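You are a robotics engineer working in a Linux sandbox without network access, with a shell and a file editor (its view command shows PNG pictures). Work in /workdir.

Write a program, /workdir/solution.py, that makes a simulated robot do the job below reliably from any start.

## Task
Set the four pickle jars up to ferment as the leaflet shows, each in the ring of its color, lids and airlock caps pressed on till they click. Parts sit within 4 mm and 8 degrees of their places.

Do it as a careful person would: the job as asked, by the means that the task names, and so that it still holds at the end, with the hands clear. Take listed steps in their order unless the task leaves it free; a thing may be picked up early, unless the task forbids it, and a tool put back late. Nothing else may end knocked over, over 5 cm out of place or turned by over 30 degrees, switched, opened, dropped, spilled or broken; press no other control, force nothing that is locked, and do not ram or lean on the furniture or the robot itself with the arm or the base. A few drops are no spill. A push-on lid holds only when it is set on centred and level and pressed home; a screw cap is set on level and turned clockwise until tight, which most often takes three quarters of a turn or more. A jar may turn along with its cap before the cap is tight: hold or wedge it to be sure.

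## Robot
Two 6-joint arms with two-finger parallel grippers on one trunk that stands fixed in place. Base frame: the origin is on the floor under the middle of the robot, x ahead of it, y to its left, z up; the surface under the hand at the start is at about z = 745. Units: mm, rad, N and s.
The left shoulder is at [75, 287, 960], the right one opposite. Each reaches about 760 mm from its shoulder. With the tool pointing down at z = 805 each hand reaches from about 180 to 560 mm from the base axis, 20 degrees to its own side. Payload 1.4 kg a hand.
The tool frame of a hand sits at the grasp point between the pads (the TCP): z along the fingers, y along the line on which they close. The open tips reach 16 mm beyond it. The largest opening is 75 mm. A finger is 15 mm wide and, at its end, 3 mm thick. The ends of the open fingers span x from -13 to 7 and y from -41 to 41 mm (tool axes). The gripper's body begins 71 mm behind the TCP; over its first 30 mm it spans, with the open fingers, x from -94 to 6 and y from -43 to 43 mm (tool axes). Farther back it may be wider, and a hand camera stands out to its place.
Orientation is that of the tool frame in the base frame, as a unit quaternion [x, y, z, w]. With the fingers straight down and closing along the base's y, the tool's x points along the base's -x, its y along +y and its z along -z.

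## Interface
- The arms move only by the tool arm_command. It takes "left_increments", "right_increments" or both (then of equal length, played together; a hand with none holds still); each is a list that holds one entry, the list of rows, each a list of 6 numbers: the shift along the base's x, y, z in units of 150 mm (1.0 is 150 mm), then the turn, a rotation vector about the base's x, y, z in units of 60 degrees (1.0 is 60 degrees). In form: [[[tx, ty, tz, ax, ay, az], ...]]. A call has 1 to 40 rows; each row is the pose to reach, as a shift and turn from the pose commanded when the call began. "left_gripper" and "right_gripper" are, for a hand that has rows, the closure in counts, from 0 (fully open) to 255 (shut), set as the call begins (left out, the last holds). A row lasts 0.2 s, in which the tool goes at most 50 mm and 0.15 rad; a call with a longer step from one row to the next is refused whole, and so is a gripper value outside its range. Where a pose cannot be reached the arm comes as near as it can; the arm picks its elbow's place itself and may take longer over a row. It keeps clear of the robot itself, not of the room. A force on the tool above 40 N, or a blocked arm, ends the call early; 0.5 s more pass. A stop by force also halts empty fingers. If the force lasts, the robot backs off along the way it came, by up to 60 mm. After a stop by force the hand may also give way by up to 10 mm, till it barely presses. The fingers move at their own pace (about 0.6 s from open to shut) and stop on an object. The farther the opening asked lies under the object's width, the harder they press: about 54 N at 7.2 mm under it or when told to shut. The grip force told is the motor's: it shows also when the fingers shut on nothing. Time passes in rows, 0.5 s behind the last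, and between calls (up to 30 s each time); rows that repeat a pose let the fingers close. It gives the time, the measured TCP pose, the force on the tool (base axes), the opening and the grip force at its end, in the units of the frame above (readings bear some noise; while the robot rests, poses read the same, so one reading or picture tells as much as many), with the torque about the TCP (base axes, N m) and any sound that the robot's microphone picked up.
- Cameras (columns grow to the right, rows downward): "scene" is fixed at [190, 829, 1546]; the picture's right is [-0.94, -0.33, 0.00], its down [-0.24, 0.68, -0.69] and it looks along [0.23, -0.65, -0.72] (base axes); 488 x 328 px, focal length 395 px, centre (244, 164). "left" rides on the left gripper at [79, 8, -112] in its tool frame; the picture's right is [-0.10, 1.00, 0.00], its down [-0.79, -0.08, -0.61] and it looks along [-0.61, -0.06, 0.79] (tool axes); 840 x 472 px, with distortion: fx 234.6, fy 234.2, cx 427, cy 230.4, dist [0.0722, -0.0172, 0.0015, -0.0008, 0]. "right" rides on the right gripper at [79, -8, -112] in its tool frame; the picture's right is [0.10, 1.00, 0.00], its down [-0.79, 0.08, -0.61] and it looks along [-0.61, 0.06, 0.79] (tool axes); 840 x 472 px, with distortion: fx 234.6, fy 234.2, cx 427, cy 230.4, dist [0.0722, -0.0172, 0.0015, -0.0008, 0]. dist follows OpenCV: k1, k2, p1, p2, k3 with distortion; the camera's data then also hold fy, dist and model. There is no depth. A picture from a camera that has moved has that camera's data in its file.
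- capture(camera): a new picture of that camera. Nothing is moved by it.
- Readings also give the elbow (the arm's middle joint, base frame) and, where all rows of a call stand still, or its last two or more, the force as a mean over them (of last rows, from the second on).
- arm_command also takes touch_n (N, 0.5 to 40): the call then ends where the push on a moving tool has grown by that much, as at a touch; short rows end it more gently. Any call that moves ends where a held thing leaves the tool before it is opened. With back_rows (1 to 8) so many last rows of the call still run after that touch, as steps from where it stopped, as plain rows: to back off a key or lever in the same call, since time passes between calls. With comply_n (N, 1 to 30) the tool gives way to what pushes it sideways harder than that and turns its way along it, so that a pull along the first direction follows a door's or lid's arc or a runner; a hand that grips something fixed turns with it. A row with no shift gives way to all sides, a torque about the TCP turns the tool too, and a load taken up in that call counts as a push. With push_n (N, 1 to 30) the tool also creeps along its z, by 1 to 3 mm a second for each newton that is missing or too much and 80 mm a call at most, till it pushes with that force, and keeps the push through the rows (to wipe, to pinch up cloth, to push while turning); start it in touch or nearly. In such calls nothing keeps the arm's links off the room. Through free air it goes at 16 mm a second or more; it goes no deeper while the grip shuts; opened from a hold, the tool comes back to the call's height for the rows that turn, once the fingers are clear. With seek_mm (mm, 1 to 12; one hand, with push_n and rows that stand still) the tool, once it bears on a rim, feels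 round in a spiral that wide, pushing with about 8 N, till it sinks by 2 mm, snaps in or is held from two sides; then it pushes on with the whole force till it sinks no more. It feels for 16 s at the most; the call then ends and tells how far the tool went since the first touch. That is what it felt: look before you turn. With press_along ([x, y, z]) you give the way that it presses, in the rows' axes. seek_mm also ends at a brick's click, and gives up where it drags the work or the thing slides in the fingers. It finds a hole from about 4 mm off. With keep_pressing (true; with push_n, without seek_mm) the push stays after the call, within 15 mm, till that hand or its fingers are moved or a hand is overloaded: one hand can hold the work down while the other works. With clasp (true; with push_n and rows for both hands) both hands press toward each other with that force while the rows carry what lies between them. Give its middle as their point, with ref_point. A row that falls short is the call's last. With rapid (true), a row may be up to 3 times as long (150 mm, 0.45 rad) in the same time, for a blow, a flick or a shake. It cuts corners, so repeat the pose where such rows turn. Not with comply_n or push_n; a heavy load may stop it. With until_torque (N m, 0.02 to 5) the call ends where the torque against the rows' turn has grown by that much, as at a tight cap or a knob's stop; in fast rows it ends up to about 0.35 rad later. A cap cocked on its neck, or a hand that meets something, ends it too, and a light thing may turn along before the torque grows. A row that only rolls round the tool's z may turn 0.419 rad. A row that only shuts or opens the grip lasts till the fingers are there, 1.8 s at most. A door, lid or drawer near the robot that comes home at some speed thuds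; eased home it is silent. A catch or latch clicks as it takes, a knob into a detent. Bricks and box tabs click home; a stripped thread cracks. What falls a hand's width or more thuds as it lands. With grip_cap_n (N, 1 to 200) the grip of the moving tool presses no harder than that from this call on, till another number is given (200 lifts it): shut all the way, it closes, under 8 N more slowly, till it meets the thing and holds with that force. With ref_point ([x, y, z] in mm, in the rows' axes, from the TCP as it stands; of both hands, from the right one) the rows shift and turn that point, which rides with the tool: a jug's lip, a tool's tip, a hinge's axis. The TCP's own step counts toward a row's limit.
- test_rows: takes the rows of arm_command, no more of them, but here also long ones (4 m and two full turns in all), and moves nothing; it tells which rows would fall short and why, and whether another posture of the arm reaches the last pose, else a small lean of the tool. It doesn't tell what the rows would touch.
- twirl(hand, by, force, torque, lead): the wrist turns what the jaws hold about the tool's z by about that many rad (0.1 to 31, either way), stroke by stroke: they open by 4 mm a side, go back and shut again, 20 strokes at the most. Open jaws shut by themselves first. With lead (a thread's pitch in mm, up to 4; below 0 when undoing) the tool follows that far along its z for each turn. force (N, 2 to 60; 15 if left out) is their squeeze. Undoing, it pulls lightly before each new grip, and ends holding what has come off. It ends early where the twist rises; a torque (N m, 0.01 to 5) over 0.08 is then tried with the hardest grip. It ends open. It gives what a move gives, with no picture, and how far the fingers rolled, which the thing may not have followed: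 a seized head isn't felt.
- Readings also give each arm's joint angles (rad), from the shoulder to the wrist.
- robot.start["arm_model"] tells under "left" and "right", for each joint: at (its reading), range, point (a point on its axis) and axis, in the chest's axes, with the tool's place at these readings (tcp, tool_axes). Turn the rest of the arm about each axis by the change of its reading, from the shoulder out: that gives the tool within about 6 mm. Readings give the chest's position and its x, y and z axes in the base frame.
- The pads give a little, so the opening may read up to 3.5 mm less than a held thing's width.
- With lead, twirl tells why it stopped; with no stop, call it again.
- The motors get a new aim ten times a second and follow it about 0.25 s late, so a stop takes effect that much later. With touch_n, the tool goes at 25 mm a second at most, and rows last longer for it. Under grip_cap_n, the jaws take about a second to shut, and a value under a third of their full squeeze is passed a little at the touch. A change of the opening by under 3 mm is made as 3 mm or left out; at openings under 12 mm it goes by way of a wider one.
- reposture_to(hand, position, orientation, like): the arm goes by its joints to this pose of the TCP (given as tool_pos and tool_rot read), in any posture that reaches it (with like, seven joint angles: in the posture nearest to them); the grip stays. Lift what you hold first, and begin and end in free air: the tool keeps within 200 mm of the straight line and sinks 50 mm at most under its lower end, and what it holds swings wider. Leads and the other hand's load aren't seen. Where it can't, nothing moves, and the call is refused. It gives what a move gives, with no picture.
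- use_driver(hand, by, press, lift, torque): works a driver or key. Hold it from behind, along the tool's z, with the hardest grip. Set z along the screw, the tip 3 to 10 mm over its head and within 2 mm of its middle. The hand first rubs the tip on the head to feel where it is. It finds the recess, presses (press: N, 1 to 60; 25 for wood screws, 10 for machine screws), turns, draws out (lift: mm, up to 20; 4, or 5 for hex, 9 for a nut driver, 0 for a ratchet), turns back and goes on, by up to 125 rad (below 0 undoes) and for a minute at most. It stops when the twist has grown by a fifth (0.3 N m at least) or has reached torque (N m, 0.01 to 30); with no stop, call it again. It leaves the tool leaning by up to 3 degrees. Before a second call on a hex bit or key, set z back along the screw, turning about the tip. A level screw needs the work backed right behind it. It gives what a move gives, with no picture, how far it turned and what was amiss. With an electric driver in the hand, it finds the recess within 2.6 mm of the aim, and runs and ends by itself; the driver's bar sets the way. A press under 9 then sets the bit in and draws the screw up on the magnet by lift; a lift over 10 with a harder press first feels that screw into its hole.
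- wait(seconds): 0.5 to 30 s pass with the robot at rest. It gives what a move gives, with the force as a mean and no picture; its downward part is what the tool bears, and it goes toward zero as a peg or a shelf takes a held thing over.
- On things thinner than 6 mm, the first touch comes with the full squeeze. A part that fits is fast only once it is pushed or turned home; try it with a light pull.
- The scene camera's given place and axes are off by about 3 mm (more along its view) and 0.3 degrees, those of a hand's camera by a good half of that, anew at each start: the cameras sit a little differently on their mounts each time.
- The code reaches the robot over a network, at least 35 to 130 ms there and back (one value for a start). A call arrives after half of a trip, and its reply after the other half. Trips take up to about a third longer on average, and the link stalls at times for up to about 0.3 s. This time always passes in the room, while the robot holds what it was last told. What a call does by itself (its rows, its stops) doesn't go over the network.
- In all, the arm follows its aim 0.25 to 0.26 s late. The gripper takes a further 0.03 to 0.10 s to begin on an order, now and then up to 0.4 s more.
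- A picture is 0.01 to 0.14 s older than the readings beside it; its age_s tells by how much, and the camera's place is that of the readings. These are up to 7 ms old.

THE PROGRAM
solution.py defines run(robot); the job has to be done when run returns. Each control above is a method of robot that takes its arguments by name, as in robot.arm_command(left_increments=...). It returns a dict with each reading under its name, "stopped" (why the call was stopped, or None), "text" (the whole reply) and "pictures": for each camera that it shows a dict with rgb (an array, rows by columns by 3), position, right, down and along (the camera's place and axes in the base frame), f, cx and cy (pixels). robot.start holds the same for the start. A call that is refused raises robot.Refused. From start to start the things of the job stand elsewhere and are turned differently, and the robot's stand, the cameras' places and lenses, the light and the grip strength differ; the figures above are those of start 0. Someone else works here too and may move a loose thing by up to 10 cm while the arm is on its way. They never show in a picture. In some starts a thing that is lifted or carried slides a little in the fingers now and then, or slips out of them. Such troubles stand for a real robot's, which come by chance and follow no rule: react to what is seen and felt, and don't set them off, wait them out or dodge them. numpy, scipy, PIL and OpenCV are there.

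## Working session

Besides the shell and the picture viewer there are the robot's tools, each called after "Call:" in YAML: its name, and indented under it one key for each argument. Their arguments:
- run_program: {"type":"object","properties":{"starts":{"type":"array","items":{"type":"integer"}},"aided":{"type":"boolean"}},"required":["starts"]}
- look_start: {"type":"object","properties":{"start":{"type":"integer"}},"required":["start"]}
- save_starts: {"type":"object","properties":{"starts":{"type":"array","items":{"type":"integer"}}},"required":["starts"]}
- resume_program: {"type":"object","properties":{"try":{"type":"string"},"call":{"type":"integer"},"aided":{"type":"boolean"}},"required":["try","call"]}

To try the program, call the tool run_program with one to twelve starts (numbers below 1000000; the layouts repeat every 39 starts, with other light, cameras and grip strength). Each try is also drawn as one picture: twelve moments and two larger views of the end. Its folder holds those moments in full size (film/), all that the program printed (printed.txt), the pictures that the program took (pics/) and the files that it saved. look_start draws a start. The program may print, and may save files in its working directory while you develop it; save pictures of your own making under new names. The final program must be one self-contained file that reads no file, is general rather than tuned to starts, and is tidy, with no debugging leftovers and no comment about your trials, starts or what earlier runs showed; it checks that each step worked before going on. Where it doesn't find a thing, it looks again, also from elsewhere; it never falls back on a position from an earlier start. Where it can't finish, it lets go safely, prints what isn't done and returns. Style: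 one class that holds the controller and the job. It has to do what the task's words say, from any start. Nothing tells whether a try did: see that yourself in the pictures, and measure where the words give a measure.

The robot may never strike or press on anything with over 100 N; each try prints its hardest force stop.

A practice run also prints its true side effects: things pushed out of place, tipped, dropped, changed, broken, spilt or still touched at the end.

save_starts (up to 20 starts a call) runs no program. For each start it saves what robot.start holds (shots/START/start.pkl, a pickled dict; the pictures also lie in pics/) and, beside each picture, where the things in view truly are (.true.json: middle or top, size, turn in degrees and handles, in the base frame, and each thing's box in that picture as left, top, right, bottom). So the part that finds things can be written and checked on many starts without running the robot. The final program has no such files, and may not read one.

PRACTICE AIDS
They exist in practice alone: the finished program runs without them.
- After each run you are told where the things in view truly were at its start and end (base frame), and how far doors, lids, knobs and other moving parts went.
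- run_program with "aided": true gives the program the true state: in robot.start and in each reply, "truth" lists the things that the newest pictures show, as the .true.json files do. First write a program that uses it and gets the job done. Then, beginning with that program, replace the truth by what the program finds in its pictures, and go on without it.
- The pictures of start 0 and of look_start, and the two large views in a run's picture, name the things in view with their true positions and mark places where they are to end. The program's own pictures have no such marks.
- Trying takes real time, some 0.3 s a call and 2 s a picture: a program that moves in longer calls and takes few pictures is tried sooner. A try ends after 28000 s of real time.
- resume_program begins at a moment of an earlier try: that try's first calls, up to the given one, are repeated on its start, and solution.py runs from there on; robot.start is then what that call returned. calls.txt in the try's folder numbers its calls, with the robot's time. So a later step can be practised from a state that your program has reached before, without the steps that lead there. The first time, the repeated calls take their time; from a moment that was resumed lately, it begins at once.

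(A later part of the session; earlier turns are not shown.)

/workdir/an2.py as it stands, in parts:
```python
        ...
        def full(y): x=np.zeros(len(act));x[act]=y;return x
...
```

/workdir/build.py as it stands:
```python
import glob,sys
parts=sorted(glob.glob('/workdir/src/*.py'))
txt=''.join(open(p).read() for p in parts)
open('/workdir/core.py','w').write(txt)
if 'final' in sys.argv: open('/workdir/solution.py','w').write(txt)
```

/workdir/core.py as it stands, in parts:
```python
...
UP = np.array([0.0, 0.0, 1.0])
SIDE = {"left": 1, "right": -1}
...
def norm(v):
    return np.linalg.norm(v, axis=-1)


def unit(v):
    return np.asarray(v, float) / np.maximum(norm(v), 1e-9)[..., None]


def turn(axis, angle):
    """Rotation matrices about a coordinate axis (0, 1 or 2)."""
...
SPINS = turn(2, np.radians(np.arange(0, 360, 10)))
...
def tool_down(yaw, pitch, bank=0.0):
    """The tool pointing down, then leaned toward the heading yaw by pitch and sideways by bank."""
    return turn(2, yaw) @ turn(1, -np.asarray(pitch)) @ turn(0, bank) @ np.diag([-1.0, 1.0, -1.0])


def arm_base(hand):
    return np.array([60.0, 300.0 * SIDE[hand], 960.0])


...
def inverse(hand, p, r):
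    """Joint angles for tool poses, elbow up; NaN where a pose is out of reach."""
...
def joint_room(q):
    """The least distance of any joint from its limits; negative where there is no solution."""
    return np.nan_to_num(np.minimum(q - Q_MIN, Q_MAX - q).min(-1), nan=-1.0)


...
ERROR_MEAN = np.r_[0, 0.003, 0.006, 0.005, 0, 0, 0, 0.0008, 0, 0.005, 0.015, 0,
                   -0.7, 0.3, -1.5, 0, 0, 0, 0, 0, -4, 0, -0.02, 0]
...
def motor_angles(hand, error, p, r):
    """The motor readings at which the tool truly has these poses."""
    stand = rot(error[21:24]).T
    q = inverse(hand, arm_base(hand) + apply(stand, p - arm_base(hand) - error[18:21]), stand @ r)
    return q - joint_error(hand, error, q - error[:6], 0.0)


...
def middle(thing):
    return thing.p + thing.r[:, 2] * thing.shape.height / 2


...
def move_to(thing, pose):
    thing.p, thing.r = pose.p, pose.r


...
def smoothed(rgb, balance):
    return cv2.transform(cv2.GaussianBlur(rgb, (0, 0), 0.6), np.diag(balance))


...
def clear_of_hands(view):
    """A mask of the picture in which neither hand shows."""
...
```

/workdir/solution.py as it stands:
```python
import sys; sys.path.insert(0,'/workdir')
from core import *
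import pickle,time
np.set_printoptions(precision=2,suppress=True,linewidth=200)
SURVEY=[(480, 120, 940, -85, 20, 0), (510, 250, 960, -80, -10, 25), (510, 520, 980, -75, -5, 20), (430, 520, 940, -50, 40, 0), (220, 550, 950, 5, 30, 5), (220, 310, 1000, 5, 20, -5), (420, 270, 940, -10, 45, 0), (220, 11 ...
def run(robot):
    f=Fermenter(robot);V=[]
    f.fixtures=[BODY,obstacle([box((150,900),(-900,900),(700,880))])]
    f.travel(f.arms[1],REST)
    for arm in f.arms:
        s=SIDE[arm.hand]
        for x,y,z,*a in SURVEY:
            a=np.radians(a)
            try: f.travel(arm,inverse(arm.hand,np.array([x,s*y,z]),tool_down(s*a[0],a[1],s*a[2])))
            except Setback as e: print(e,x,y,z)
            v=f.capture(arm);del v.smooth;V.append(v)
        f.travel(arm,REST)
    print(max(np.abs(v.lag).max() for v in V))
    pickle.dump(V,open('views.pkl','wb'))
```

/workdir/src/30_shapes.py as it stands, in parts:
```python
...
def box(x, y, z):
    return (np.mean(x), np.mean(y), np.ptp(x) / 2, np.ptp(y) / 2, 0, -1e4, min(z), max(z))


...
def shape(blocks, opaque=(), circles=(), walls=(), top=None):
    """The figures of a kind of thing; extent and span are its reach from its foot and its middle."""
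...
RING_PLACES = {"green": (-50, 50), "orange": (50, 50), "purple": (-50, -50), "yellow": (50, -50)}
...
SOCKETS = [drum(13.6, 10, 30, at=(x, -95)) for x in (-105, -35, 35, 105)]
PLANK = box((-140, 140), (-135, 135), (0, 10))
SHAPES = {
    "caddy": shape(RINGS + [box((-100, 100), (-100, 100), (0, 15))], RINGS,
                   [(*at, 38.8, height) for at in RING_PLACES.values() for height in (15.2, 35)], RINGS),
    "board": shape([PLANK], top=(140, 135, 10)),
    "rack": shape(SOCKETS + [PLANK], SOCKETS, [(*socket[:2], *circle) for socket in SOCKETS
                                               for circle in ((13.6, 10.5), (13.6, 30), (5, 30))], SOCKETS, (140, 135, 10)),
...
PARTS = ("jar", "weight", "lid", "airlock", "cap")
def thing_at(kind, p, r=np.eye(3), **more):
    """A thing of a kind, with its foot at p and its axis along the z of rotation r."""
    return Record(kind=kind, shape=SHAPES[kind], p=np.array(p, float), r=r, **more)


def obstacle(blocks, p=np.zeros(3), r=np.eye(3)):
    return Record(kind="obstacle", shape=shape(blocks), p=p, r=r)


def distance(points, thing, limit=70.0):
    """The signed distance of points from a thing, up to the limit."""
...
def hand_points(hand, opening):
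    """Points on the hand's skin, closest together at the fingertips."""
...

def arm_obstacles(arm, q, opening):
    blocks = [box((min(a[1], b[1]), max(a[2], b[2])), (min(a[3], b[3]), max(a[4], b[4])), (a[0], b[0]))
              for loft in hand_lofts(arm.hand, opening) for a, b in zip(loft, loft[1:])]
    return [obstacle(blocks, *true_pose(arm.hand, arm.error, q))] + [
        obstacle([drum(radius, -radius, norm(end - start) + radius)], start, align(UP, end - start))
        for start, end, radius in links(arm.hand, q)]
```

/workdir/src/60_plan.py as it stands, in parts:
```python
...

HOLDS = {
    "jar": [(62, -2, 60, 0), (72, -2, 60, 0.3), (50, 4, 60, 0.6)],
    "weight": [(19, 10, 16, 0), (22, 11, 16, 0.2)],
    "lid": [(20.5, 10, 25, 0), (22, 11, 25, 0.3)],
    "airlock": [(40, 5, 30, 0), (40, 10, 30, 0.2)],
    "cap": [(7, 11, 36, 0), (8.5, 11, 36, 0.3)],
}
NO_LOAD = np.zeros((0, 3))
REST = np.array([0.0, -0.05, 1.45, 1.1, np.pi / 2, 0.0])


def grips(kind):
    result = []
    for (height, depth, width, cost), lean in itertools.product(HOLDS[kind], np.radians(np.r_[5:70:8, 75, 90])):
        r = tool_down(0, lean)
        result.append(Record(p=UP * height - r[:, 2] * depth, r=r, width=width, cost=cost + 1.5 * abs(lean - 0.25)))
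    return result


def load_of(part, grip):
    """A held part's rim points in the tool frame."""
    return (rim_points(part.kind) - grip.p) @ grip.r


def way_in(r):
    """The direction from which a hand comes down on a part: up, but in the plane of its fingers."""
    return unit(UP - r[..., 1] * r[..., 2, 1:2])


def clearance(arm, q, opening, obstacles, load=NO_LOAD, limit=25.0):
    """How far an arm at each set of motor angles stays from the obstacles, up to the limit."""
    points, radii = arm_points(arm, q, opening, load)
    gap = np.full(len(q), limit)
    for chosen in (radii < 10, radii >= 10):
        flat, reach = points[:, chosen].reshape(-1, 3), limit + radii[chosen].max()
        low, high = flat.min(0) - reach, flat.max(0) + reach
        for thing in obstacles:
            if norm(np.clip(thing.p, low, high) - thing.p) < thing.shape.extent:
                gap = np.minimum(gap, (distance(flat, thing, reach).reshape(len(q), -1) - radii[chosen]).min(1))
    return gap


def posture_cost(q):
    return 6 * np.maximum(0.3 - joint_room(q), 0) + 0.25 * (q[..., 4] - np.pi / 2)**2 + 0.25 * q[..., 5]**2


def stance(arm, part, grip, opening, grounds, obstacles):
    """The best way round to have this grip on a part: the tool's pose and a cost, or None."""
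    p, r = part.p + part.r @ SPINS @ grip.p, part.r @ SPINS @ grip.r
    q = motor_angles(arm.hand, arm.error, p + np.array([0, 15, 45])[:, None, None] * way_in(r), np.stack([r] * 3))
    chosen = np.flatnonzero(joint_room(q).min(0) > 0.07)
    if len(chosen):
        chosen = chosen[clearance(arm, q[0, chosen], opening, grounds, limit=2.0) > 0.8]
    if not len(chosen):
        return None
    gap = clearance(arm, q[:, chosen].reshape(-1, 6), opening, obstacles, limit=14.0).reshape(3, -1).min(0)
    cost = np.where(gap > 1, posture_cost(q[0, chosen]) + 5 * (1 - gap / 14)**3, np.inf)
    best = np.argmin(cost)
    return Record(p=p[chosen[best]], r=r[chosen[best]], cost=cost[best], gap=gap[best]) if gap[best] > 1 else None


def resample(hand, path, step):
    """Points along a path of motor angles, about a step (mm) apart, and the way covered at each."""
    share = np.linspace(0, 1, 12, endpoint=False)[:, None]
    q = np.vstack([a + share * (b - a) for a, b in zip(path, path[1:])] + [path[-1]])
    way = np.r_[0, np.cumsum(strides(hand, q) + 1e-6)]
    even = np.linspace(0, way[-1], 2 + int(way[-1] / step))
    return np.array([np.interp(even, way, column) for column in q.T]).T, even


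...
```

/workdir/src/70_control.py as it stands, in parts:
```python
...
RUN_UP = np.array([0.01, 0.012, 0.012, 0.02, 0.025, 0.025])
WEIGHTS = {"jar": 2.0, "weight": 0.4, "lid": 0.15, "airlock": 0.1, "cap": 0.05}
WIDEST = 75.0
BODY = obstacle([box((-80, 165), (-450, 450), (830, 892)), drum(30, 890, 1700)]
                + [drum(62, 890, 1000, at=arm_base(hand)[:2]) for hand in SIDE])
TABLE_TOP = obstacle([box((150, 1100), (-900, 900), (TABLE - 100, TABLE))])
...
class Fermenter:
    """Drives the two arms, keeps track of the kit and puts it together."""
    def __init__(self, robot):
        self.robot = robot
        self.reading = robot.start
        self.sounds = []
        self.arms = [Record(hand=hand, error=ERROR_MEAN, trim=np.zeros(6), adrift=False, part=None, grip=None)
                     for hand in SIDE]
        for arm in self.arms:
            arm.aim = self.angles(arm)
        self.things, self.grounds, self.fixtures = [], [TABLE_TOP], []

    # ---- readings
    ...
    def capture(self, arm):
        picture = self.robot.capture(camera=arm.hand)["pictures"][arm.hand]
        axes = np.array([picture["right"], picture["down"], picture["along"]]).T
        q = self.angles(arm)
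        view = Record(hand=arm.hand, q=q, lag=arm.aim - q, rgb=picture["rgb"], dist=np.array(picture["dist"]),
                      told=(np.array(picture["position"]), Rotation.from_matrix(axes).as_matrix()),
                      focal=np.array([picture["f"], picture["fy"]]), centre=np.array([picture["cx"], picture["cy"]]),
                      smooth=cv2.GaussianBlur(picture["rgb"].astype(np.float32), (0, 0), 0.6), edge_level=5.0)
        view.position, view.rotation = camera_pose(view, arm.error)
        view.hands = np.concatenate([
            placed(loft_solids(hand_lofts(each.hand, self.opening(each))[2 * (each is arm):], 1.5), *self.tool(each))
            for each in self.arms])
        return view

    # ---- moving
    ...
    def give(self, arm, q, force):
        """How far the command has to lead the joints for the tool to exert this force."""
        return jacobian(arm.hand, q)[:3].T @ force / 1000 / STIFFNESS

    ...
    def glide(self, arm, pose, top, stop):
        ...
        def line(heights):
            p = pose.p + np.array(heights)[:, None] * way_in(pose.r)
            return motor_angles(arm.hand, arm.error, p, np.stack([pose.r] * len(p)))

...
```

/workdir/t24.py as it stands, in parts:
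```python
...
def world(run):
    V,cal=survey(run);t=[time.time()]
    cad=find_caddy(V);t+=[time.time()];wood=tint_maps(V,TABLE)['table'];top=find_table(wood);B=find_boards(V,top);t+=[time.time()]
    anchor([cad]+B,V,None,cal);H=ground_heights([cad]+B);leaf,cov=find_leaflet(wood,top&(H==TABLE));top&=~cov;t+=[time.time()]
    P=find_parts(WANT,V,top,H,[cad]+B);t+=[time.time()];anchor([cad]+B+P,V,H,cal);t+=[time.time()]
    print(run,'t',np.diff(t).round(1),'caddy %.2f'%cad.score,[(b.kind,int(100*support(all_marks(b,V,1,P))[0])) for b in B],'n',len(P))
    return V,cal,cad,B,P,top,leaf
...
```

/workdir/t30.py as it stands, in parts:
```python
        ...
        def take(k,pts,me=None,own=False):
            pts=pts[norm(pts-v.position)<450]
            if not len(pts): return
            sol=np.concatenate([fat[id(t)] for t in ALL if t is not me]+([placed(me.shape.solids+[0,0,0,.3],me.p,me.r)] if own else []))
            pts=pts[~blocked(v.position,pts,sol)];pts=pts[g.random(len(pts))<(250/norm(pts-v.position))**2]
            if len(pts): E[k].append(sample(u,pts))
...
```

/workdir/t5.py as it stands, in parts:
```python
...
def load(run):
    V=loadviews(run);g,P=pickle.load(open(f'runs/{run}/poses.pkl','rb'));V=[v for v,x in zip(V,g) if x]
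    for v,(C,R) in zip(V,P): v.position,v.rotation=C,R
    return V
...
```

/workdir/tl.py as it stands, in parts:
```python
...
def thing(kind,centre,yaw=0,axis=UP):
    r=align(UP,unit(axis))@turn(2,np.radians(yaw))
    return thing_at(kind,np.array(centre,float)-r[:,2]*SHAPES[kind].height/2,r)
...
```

```bash
cd /workdir && python3 - <<'E'
p='src/60_plan.py';s=open(p).read()
a=s.index('HOLDS = {');b=s.index('def load_of')
s=s[:a]+'''HOLDS = {
    "jar": [(62, -2, 60, 0), (72, -2, 60, 0.3), (50, 4, 60, 0.6), (30, 6, 60, 1.2)],
    "weight": [(19, 10, 16, 0), (22, 11, 16, 0.2), (4, 12, 44, 2)],
    "lid": [(20.5, 10, 25, 0), (22, 11, 25, 0.3), (7, 11, 60, 2)],
    "airlock": [(40, 5, 30, 0), (40, 10, 30, 0.2), (51, 9, 30, 0.6), (28, 9, 30, 0.8)],
    "cap": [(7, 11, 36, 0), (8.5, 11, 36, 0.3), (4.5, 11, 36, 0.8)],
}
LEANS = np.radians(np.r_[-165:-29:15, -20, -8, 5:62:8, 70, 80, 90:181:15])
NO_LOAD = np.zeros((0, 3))
REST = np.array([0.0, -0.05, 1.45, 1.1, np.pi / 2, 0.0])
WIDEST = 75.0


@functools.cache
def grips(kind):
    """All the grips on a kind of part that touch it with the pads alone."""
    result, part = [], thing_at(kind, np.zeros(3))
    for (height, depth, width, cost), lean in itertools.product(HOLDS[kind], LEANS):
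        r = tool_down(0, lean)
        p = UP * height - r[:, 2] * depth
        if distance(p + hand_points("left", width + 4) @ r.T, part).min() > 0.7:
            result.append(Record(p=p, r=r, width=width, wide=min(width + 14, WIDEST), loose=min(width + 7, WIDEST),
                                 cost=cost + 1.5 * abs(lean - 0.25)))
    return result


def gripping(part, grip, near):
    """The tool's pose for a grip on a part, turned about the part's axis as near as can be to a pose."""
    fit = grip.r @ near.r.T @ part.r
    r = part.r @ turn(2, np.arctan2(fit[0, 1] - fit[1, 0], fit[0, 0] + fit[1, 1]))
    return Record(p=part.p + r @ grip.p, r=r @ grip.r, way=near.way)


'''+s[b:]
a=s.index('def way_in');b=s.index('def clearance')
s=s[:a]+s[b:]
a=s.index('def stance');b=s.index('def resample')
s=s[:a]+'''def stance(arm, part, grip, opening, grounds, obstacles, least=1.0):
    """The best way round to have this grip on a part, or None.

    It holds the tool's pose, the way out from there (up, but in the plane of the fingers) and a cost.
    """
    p, r = part.p + part.r @ SPINS @ grip.p, part.r @ SPINS @ grip.r
    way = unit(UP - r[..., 1] * r[:, 2, 1:2])
    chosen = np.flatnonzero((r[:, 2, 2] < 0.1) & (joint_room(inverse(arm.hand, p, r)) > -0.02))
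    if not len(chosen):
        return None
    line = p[chosen] + np.array([0, 15, 45])[:, None, None] * way[chosen]
    q = motor_angles(arm.hand, arm.error, line, np.stack([r[chosen]] * 3))
    keep = joint_room(q).min(0) > 0.06
    if keep.any():
        keep[keep] = clearance(arm, q[0, keep], opening, grounds, limit=2.0) > least - 0.3
    if not keep.any():
        return None
    chosen, q = chosen[keep], q[:, keep]
    gap = clearance(arm, q.reshape(-1, 6), opening, obstacles, limit=14.0).reshape(3, -1).min(0)
    cost = posture_cost(q[0]) + 5 * (1 - gap / 14)**3 + 4 * r[chosen, 2, 1]**2
    k = np.argmin(np.where(gap > least, cost, np.inf))
    return Record(arm=arm, part=part, grip=grip, p=p[chosen[k]], r=r[chosen[k]], way=way[chosen[k]],
                  cost=cost[k], gap=gap[k]) if gap[k] > least else None


def meeting(give, take, obstacles):
    """The tool poses at which one hand, with its grip, passes a part to the other, or None."""
    spins, giver, taker = SPINS[::3], give.arm, take.arm
    gap = np.full(len(spins), 12.0)
    for held, coming in ((give.grip.width, take.grip.wide), (give.grip.wide, take.grip.width)):
        skin = (take.grip.p + hand_points(taker.hand, coming) @ take.grip.r.T) @ spins.transpose(0, 2, 1)
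        hand = obstacle(hand_blocks(giver.hand, held), give.grip.p, give.grip.r)
        gap = np.minimum(gap, distance(skin.reshape(-1, 3), hand, 12.0).reshape(len(spins), -1).min(1))
    if gap.max() < 6:
        return None
    random = np.random.default_rng(0)
    spins = spins[random.choice(np.flatnonzero(gap >= max(6, gap.max() - 2)), 6000)]
    r, p = Rotation.random(6000, random).as_matrix(), random.uniform([260, -60, 970], [420, 60, 1060], (6000, 3))
    sides = [(giver, p + r @ give.grip.p, r @ give.grip.r), (taker, p + r @ spins @ take.grip.p, r @ spins @ take.grip.r)]
    q = np.array([[inverse(arm.hand, at - back * axes[..., 2], axes) for back in (0, 70)] for arm, at, axes in sides])
    cost = np.where(joint_room(q).min((0, 1)) > 0.2, posture_cost(q).sum((0, 1)), np.inf)
    cost += (sides[0][2][:, 2, 2] + sides[1][2][:, 2, 2]) + 2 * np.abs(sides[0][2][:, 2, 1])
    for k in np.argsort(cost)[:min(40, np.isfinite(cost).sum())]:
        links_apart = clearance(taker, q[1, :, k], take.grip.wide, arm_obstacles(giver, q[0, 0, k], 0)[1:]).min() > 24
        if links_apart and all(clearance(arm, angles, WIDEST, obstacles).min() > 24
                               for arm, angles in zip((giver, taker), q[:, :, k])):
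            return [Record(p=at[k], r=axes[k], way=-axes[k, :, 2], gap=gap.max()) for _, at, axes in sides]
    return None


def placing(arm, goal, grip, grounds, obstacles, least=1.0):
    """The stance for setting a part in its place; a weight may be let go a little above it."""
    found = []
    for drop in (0, 7, 14) if goal.kind == "weight" else (0,):
        place = stance(arm, thing_at(goal.kind, goal.p + drop * UP), grip, grip.loose, grounds, obstacles, least)
        if place:
            place.goal, place.drop, place.cost = goal, drop, place.cost + grip.cost + drop / 5
            found.append(place)
    return min(found, key=lambda place: place.cost, default=None)


'''+s[b:]
open(p,'w').write(s)
p='src/30_shapes.py';s=open(p).read()
a=s.index('def arm_obstacles');b=s.index('    return [obstacle(blocks, *true_pose')
s=s[:a]+'''def hand_blocks(hand, opening):
    return [box((min(a[1], b[1]), max(a[2], b[2])), (min(a[3], b[3]), max(a[4], b[4])), (a[0], b[0]))
            for loft in hand_lofts(hand, opening) for a, b in zip(loft, loft[1:])]


def arm_obstacles(arm, q, opening):
    """The hand and the links of an arm at these motor angles."""
'''+s[b:].replace("obstacle(blocks, *true_pose","obstacle(hand_blocks(arm.hand, opening), *true_pose")
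open(p,'w').write(s)
p='src/70_control.py';s=open(p).read()
s=s.replace("WIDEST = 75.0\n","")
s=s.replace('''                      smooth=cv2.GaussianBlur(picture["rgb"].astype(np.float32), (0, 0), 0.6), edge_level=5.0)''','''                      smooth=smoothed(picture["rgb"], arm.balance), size=np.array(picture["rgb"].shape[1::-1]))''')
s=s.replace('''            for each in self.arms])
        return view''','''            for each in self.arms])
        view.free = clear_of_hands(view)
        return view''')
s=s.replace('''error=ERROR_MEAN, trim=np.zeros(6), adrift=False, part=None, grip=None)
                     for hand in SIDE]''','''error=ERROR_MEAN, balance=np.ones(3), trim=np.zeros(6), adrift=False,
                            part=None, grip=None) for hand in SIDE]''')
s=s.replace("way_in(pose.r)","pose.way")
open(p,'w').write(s)
E
cat > src/80_job.py <<'E'
    # ---- planning

    def loose(self, kind):
        return [thing for thing in self.things if thing.kind == kind and not thing.seated]

    def goals(self, kind):
        """The open places for a kind of part, those farthest from the arm that fetches them first."""
        goals = [self.goal(kind, colour) for colour, stack in self.stacks.items() if len(stack) == PARTS.index(kind)]
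        side = "left" if sum(part.p[1] - self.caddy.p[1] for part in self.loose(kind)) > 0 else "right"
        return sorted(goals, key=lambda goal: -norm(goal.p - arm_base(side)))

    def goal(self, kind, colour):
        """A part as it is to sit on a stack, and the thing that it sits on."""
        base = self.caddy if kind == "jar" else self.stacks[colour][BASES[kind]]
        at = RING_PLACES[colour] if kind == "jar" else (0, 0)
        return thing_at(kind, base.p + base.r @ [*at, SEATS[kind]], colour=colour, base=base)

    def picking(self, arm, part, grip, brush):
        """The stance for taking a part; with brush, the hand may touch other loose parts."""
        near = [thing for thing in self.things if thing is not part and (thing.seated or not brush)]
        return stance(arm, part, grip, grip.wide, self.grounds, near + self.fixtures)

    def plan(self, goal, brush):
        """How to get a part to a goal: the pick (None for a held part), the hand-over if any, and the place."""
        holder = self.holder()
        parts = [part for part in ([holder.part] if holder else self.loose(goal.kind))
                 if goal.kind != "jar" or part.tint == goal.colour]
        still = [thing for thing in self.things if not (holder and thing is holder.part)] + self.fixtures
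        if not parts:
            return None
        place = holder and placing(holder, goal, holder.grip, self.grounds, still, -1.0)
        if place:
            return Record(pick=None, meeting=None, place=place)
        places = self.ranked(placing(arm, goal, grip, self.grounds, still)
                             for arm in self.arms if arm is not holder for grip in grips(goal.kind))
        best = None
        for place in [] if holder else places:
            if best and place.cost + 0.3 > best.cost:
                break
            for pick in self.ranked(self.picking(place.arm, part, place.grip, brush) for part in parts)[:1]:
                if not best or pick.cost + place.cost < best.cost:
                    best = Record(pick=pick, meeting=None, place=place, cost=pick.cost + place.cost)
        if best:
            return best
        picks = [Record(arm=holder, grip=holder.grip, cost=0)] if holder else self.ranked(
            self.picking(arm, part, grip, brush) for arm in self.arms for part in parts for grip in grips(goal.kind))
        pairs = [(pick, place) for pick in picks[:30] for place in places if pick.arm is not place.arm]
        for pick, place in sorted(pairs, key=lambda pair: pair[0].cost + pair[0].grip.cost / 4 + pair[1].cost)[:400]:
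            poses = meeting(pick, place, still + self.grounds)
            if poses:
                return Record(pick=None if holder else pick, meeting=poses, place=place)
        return None

    def ranked(self, stances):
        """The stances that there are, the cheapest first; after setbacks, chance varies the choice."""
        stances = [each for each in stances if each]
        for each in stances:
            each.cost += self.random.uniform(0, 0.6 * self.setbacks)
        return sorted(stances, key=lambda each: each.cost)

    def holder(self):
        return next((arm for arm in self.arms if arm.part), None)


E
python3 - <<'E'
p='/workdir/src/70_control.py';s=open(p).read()
s=s.rstrip('\n')+'\n\n'
s=s.replace("WEIGHTS = {",'''BASES = {"weight": 0, "lid": 0, "airlock": 2, "cap": 3}
SEATS = {"jar": 15, "weight": 66, "lid": 88, "airlock": 8, "cap": 51}
WEIGHTS = {''')
s=s.replace("        self.things, self.grounds, self.fixtures = [], [TABLE_TOP], []\n","""        self.things, self.grounds, self.fixtures = [], [TABLE_TOP], [BODY]
        self.caddy, self.stacks = None, {colour: [] for colour in RING_PLACES}
        self.random, self.setbacks = np.random.default_rng(0), 0
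""")
open(p,'w').write(s)
p='/workdir/src/30_shapes.py';s=open(p).read()
s=s.replace("p=np.array(p, float), r=r, **more)","p=np.array(p, float), r=r, seated=kind not in PARTS, **more)")
open(p,'w').write(s)
E
python3 build.py; cat > t33.py <<'E'
from tl import *
def fake(s):
    cal,cad,B,P,top,leaf,_=pickle.load(open(f'runs/019_start{s}/world.pkl','rb'))
    f=Fermenter.__new__(Fermenter);f.arms=[Record(hand=h,error=cal.errors[h],part=None) for h in SIDE]
    for t in [cad]+B+P: t.shape=SHAPES[t.kind];t.seated=t.kind not in PARTS
    f.caddy=cad;f.things=[cad]+P;f.stacks={c:[] for c in RING_PLACES};f.random=np.random.default_rng(0);f.setbacks=0
    f.grounds=[TABLE_TOP]+[obstacle([PLANK],b.p,b.r) for b in B];f.fixtures=[BODY,leaf]+[obstacle(SOCKETS,b.p,b.r) for b in B if b.kind=='rack']
    return f
lean=lambda g:np.degrees(np.arctan2(g.r[0,2],-g.r[2,2]))
if __name__=='__main__':
  for s in sys.argv[1:]:
    f=fake(s);t0=time.time();print('start',s)
    for kind in PARTS:
        out=[]
        while f.goals(kind):
            pl=None
            for brush in (False,True):
                for g in f.goals(kind):
                    pl=f.plan(g,brush)
                    if pl: break
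                    out.append('x')
                if pl: break
            if not pl: out.append('FAIL '+str([(middle(p).round(),p.r[:,2]) for p in f.loose(kind)]));[f.stacks[g.colour].append(g) for g in f.goals(kind)];break
            a,b=pl.pick,pl.place
            out.append(f"{a.arm.hand[0]}{lean(a.grip):.0f}"+(f">{lean(b.grip):.0f}[{pl.meeting[0].gap:.0f}]" if pl.meeting else '')+f"({a.gap:.0f},{b.gap:.0f})"+('B' if brush else '')+(f'd{b.drop}' if b.drop else ''))
            move_to(a.part,g);a.part.seated=True;f.stacks[g.colour].append(a.part)
        print('  ',kind,' '.join(out))
    print('   t %.0f'%(time.time()-t0))
E
(python3 t33.py 4 22 37 7 14 > o1.txt 2>&1 & python3 t33.py 33 23 16 27 32 > o2.txt 2>&1; wait); cat o1.txt o2.txt
```

```text
start 4
   jar l45(14,14) l37(14,14) l29(14,14) l13(14,14)
   weight r13(14,5) r29(14,6)d7 l29(14,6)d7 l21(14,4)
   lid r13(14,8) r13(14,8) r13(14,8) r21(14,8)
   airlock r21(14,12) r13(14,12) r29(14,12) r70(14,14)
   cap r21(14,7) r21(14,7) r13(14,7) r13(13,7)
   t 13
start 22
   jar l53(14,14) l61(14,14) l37(14,14) l29(14,14)
   weight r29(14,6)d7 l37(14,5)d7 l29(14,6)d7 l21(14,4)
   lid r45(14,8) r29(14,8) r53(14,8) r53(14,8)
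   airlock r45(14,13) r37(14,12) r135>21[8](5,14) x x FAIL [(array([ 634., -570.,  760.]), array([ 0.42, -0.91,  0.02]))]
   cap r45(14,7) r37(14,6) r29(14,7) r21(14,14)
   t 10
start 37
   jar l37(14,14) l45(13,14) l21(14,14) l13(14,14)
   weight r13(14,5) r29(14,6)d7 l21(14,4) l13(14,5)
   lid r13(14,8) r13(14,8) r13(14,8) r21(14,8)
   airlock r13(14,12) r13(14,12) r13(10,12) r70(14,14)
   cap r13(14,7) r13(12,7) l21(14,7) r29(14,7)
   t 12
start 7
   jar l45(14,14) l29(11,14) r13(14,14) l29(14,14)
   weight l45(14,8)d14 l29(14,3) l29(14,6)d7 l13(14,5)
   lid r37(14,8) r37(14,8) r21(14,8) r13(13,8)
   airlock r45(14,13) r37(14,12) r37(14,12) r53(14,14)
   cap l37(14,6) r37(14,6) r29(14,7) r21(14,7)
   t 10
start 14
   jar l45(14,14) l61(13,14) l29(14,14) l29(14,14)
   weight r29(14,6)d7 r29(14,6)d7 l29(14,6)d7 l13(14,5)
   lid r29(14,8) r21(14,8) r13(14,8) r45(14,8)
   airlock r37(14,12) r29(14,12) r80(14,14) r135>37[9](8,14)
   cap r37(14,7) r29(14,7) r21(14,7) r45(14,7)
   t 11
start 33
   jar r53(14,14) l45(14,14) l53(14,14) l37(14,14)
   weight r37(14,5)d7 l45(14,8)d14 l37(14,5)d7 l29(14,6)d7
   lid r53(14,8) r45(14,8) r29(14,8) r61(14,8)
   airlock r53(14,14) r45(14,13) r53(8,14) r61(11,14)
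   cap r53(14,7) r45(14,7) r37(14,6) r29(14,7)
   t 8
start 23
   jar l61(14,13) l61(14,14) l29(14,14) l29(14,14)
   weight l29(14,6)d7 l21(14,4) l13(14,5) l13(14,5)
   lid r45(14,8) r29(14,8) r29(14,8) r53(14,8)
   airlock r45(14,13) r37(14,12) r29(14,12) r29(14,12)
   cap l29(14,7) r37(14,7) l37(14,6) r21(14,7)
   t 12
start 16
   jar l21(14,14) l13(14,14) l13(14,14) l21(14,14)
   weight l29(14,6)d7 l21(14,4) l13(14,5) l13(8,5)
   lid l21(14,8) l37(14,8) r37(14,8) r37(14,8)
   airlock r53(14,14) r37(14,12) r53(10,14) r90(14,14)
   cap l21(14,7) l29(14,7) l13(14,7) r21(11,7)
   t 11
start 27
   jar l37(14,14) l29(14,14) l37(14,14) l37(14,14)
   weight r29(14,6)d7 l29(14,6)d7 l21(14,4) l13(14,5)
   lid r37(14,8) r29(14,8) r21(14,8) r29(14,8)
   airlock r45(14,13) r29(12,12) r45(14,13) x x FAIL [(array([ 646., -497.,  759.]), array([ 0.01, -1.  ,  0.01]))]
   cap l45(14,6) r37(14,6) r29(14,7) r53(14,14)
   t 12
start 32
   jar l37(14,14) l21(14,14) r-45(3,14) l21(14,14)
   weight r21(14,4) l21(14,4) l21(14,4) l13(14,5)
   lid r37(14,8) r29(14,8) r21(14,8) r5(13,8)
   airlock r37(14,12) r29(14,12) r21(11,12) r70(5,14)
   cap l29(14,7) r29(11,7) l21(10,7) r13(9,7)
   t 13
```

```bash
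cd /workdir && sed -i 's/(51, 9, 30, 0.6), (28, 9, 30, 0.8)\]/(51, 9, 30, 0.6), (28, 9, 30, 0.8), (8, 10, 9, 1.5)]/' src/60_plan.py && python3 build.py && python3 t33.py 22 27 | grep -A0 airlock
```

```text
   airlock r45(14,13) r37(14,12) r120>21[8](10,12) r120>90[7](14,8)
--
   airlock r45(14,13) r29(12,12) r45(14,13) r120>29[8](14,12)
```

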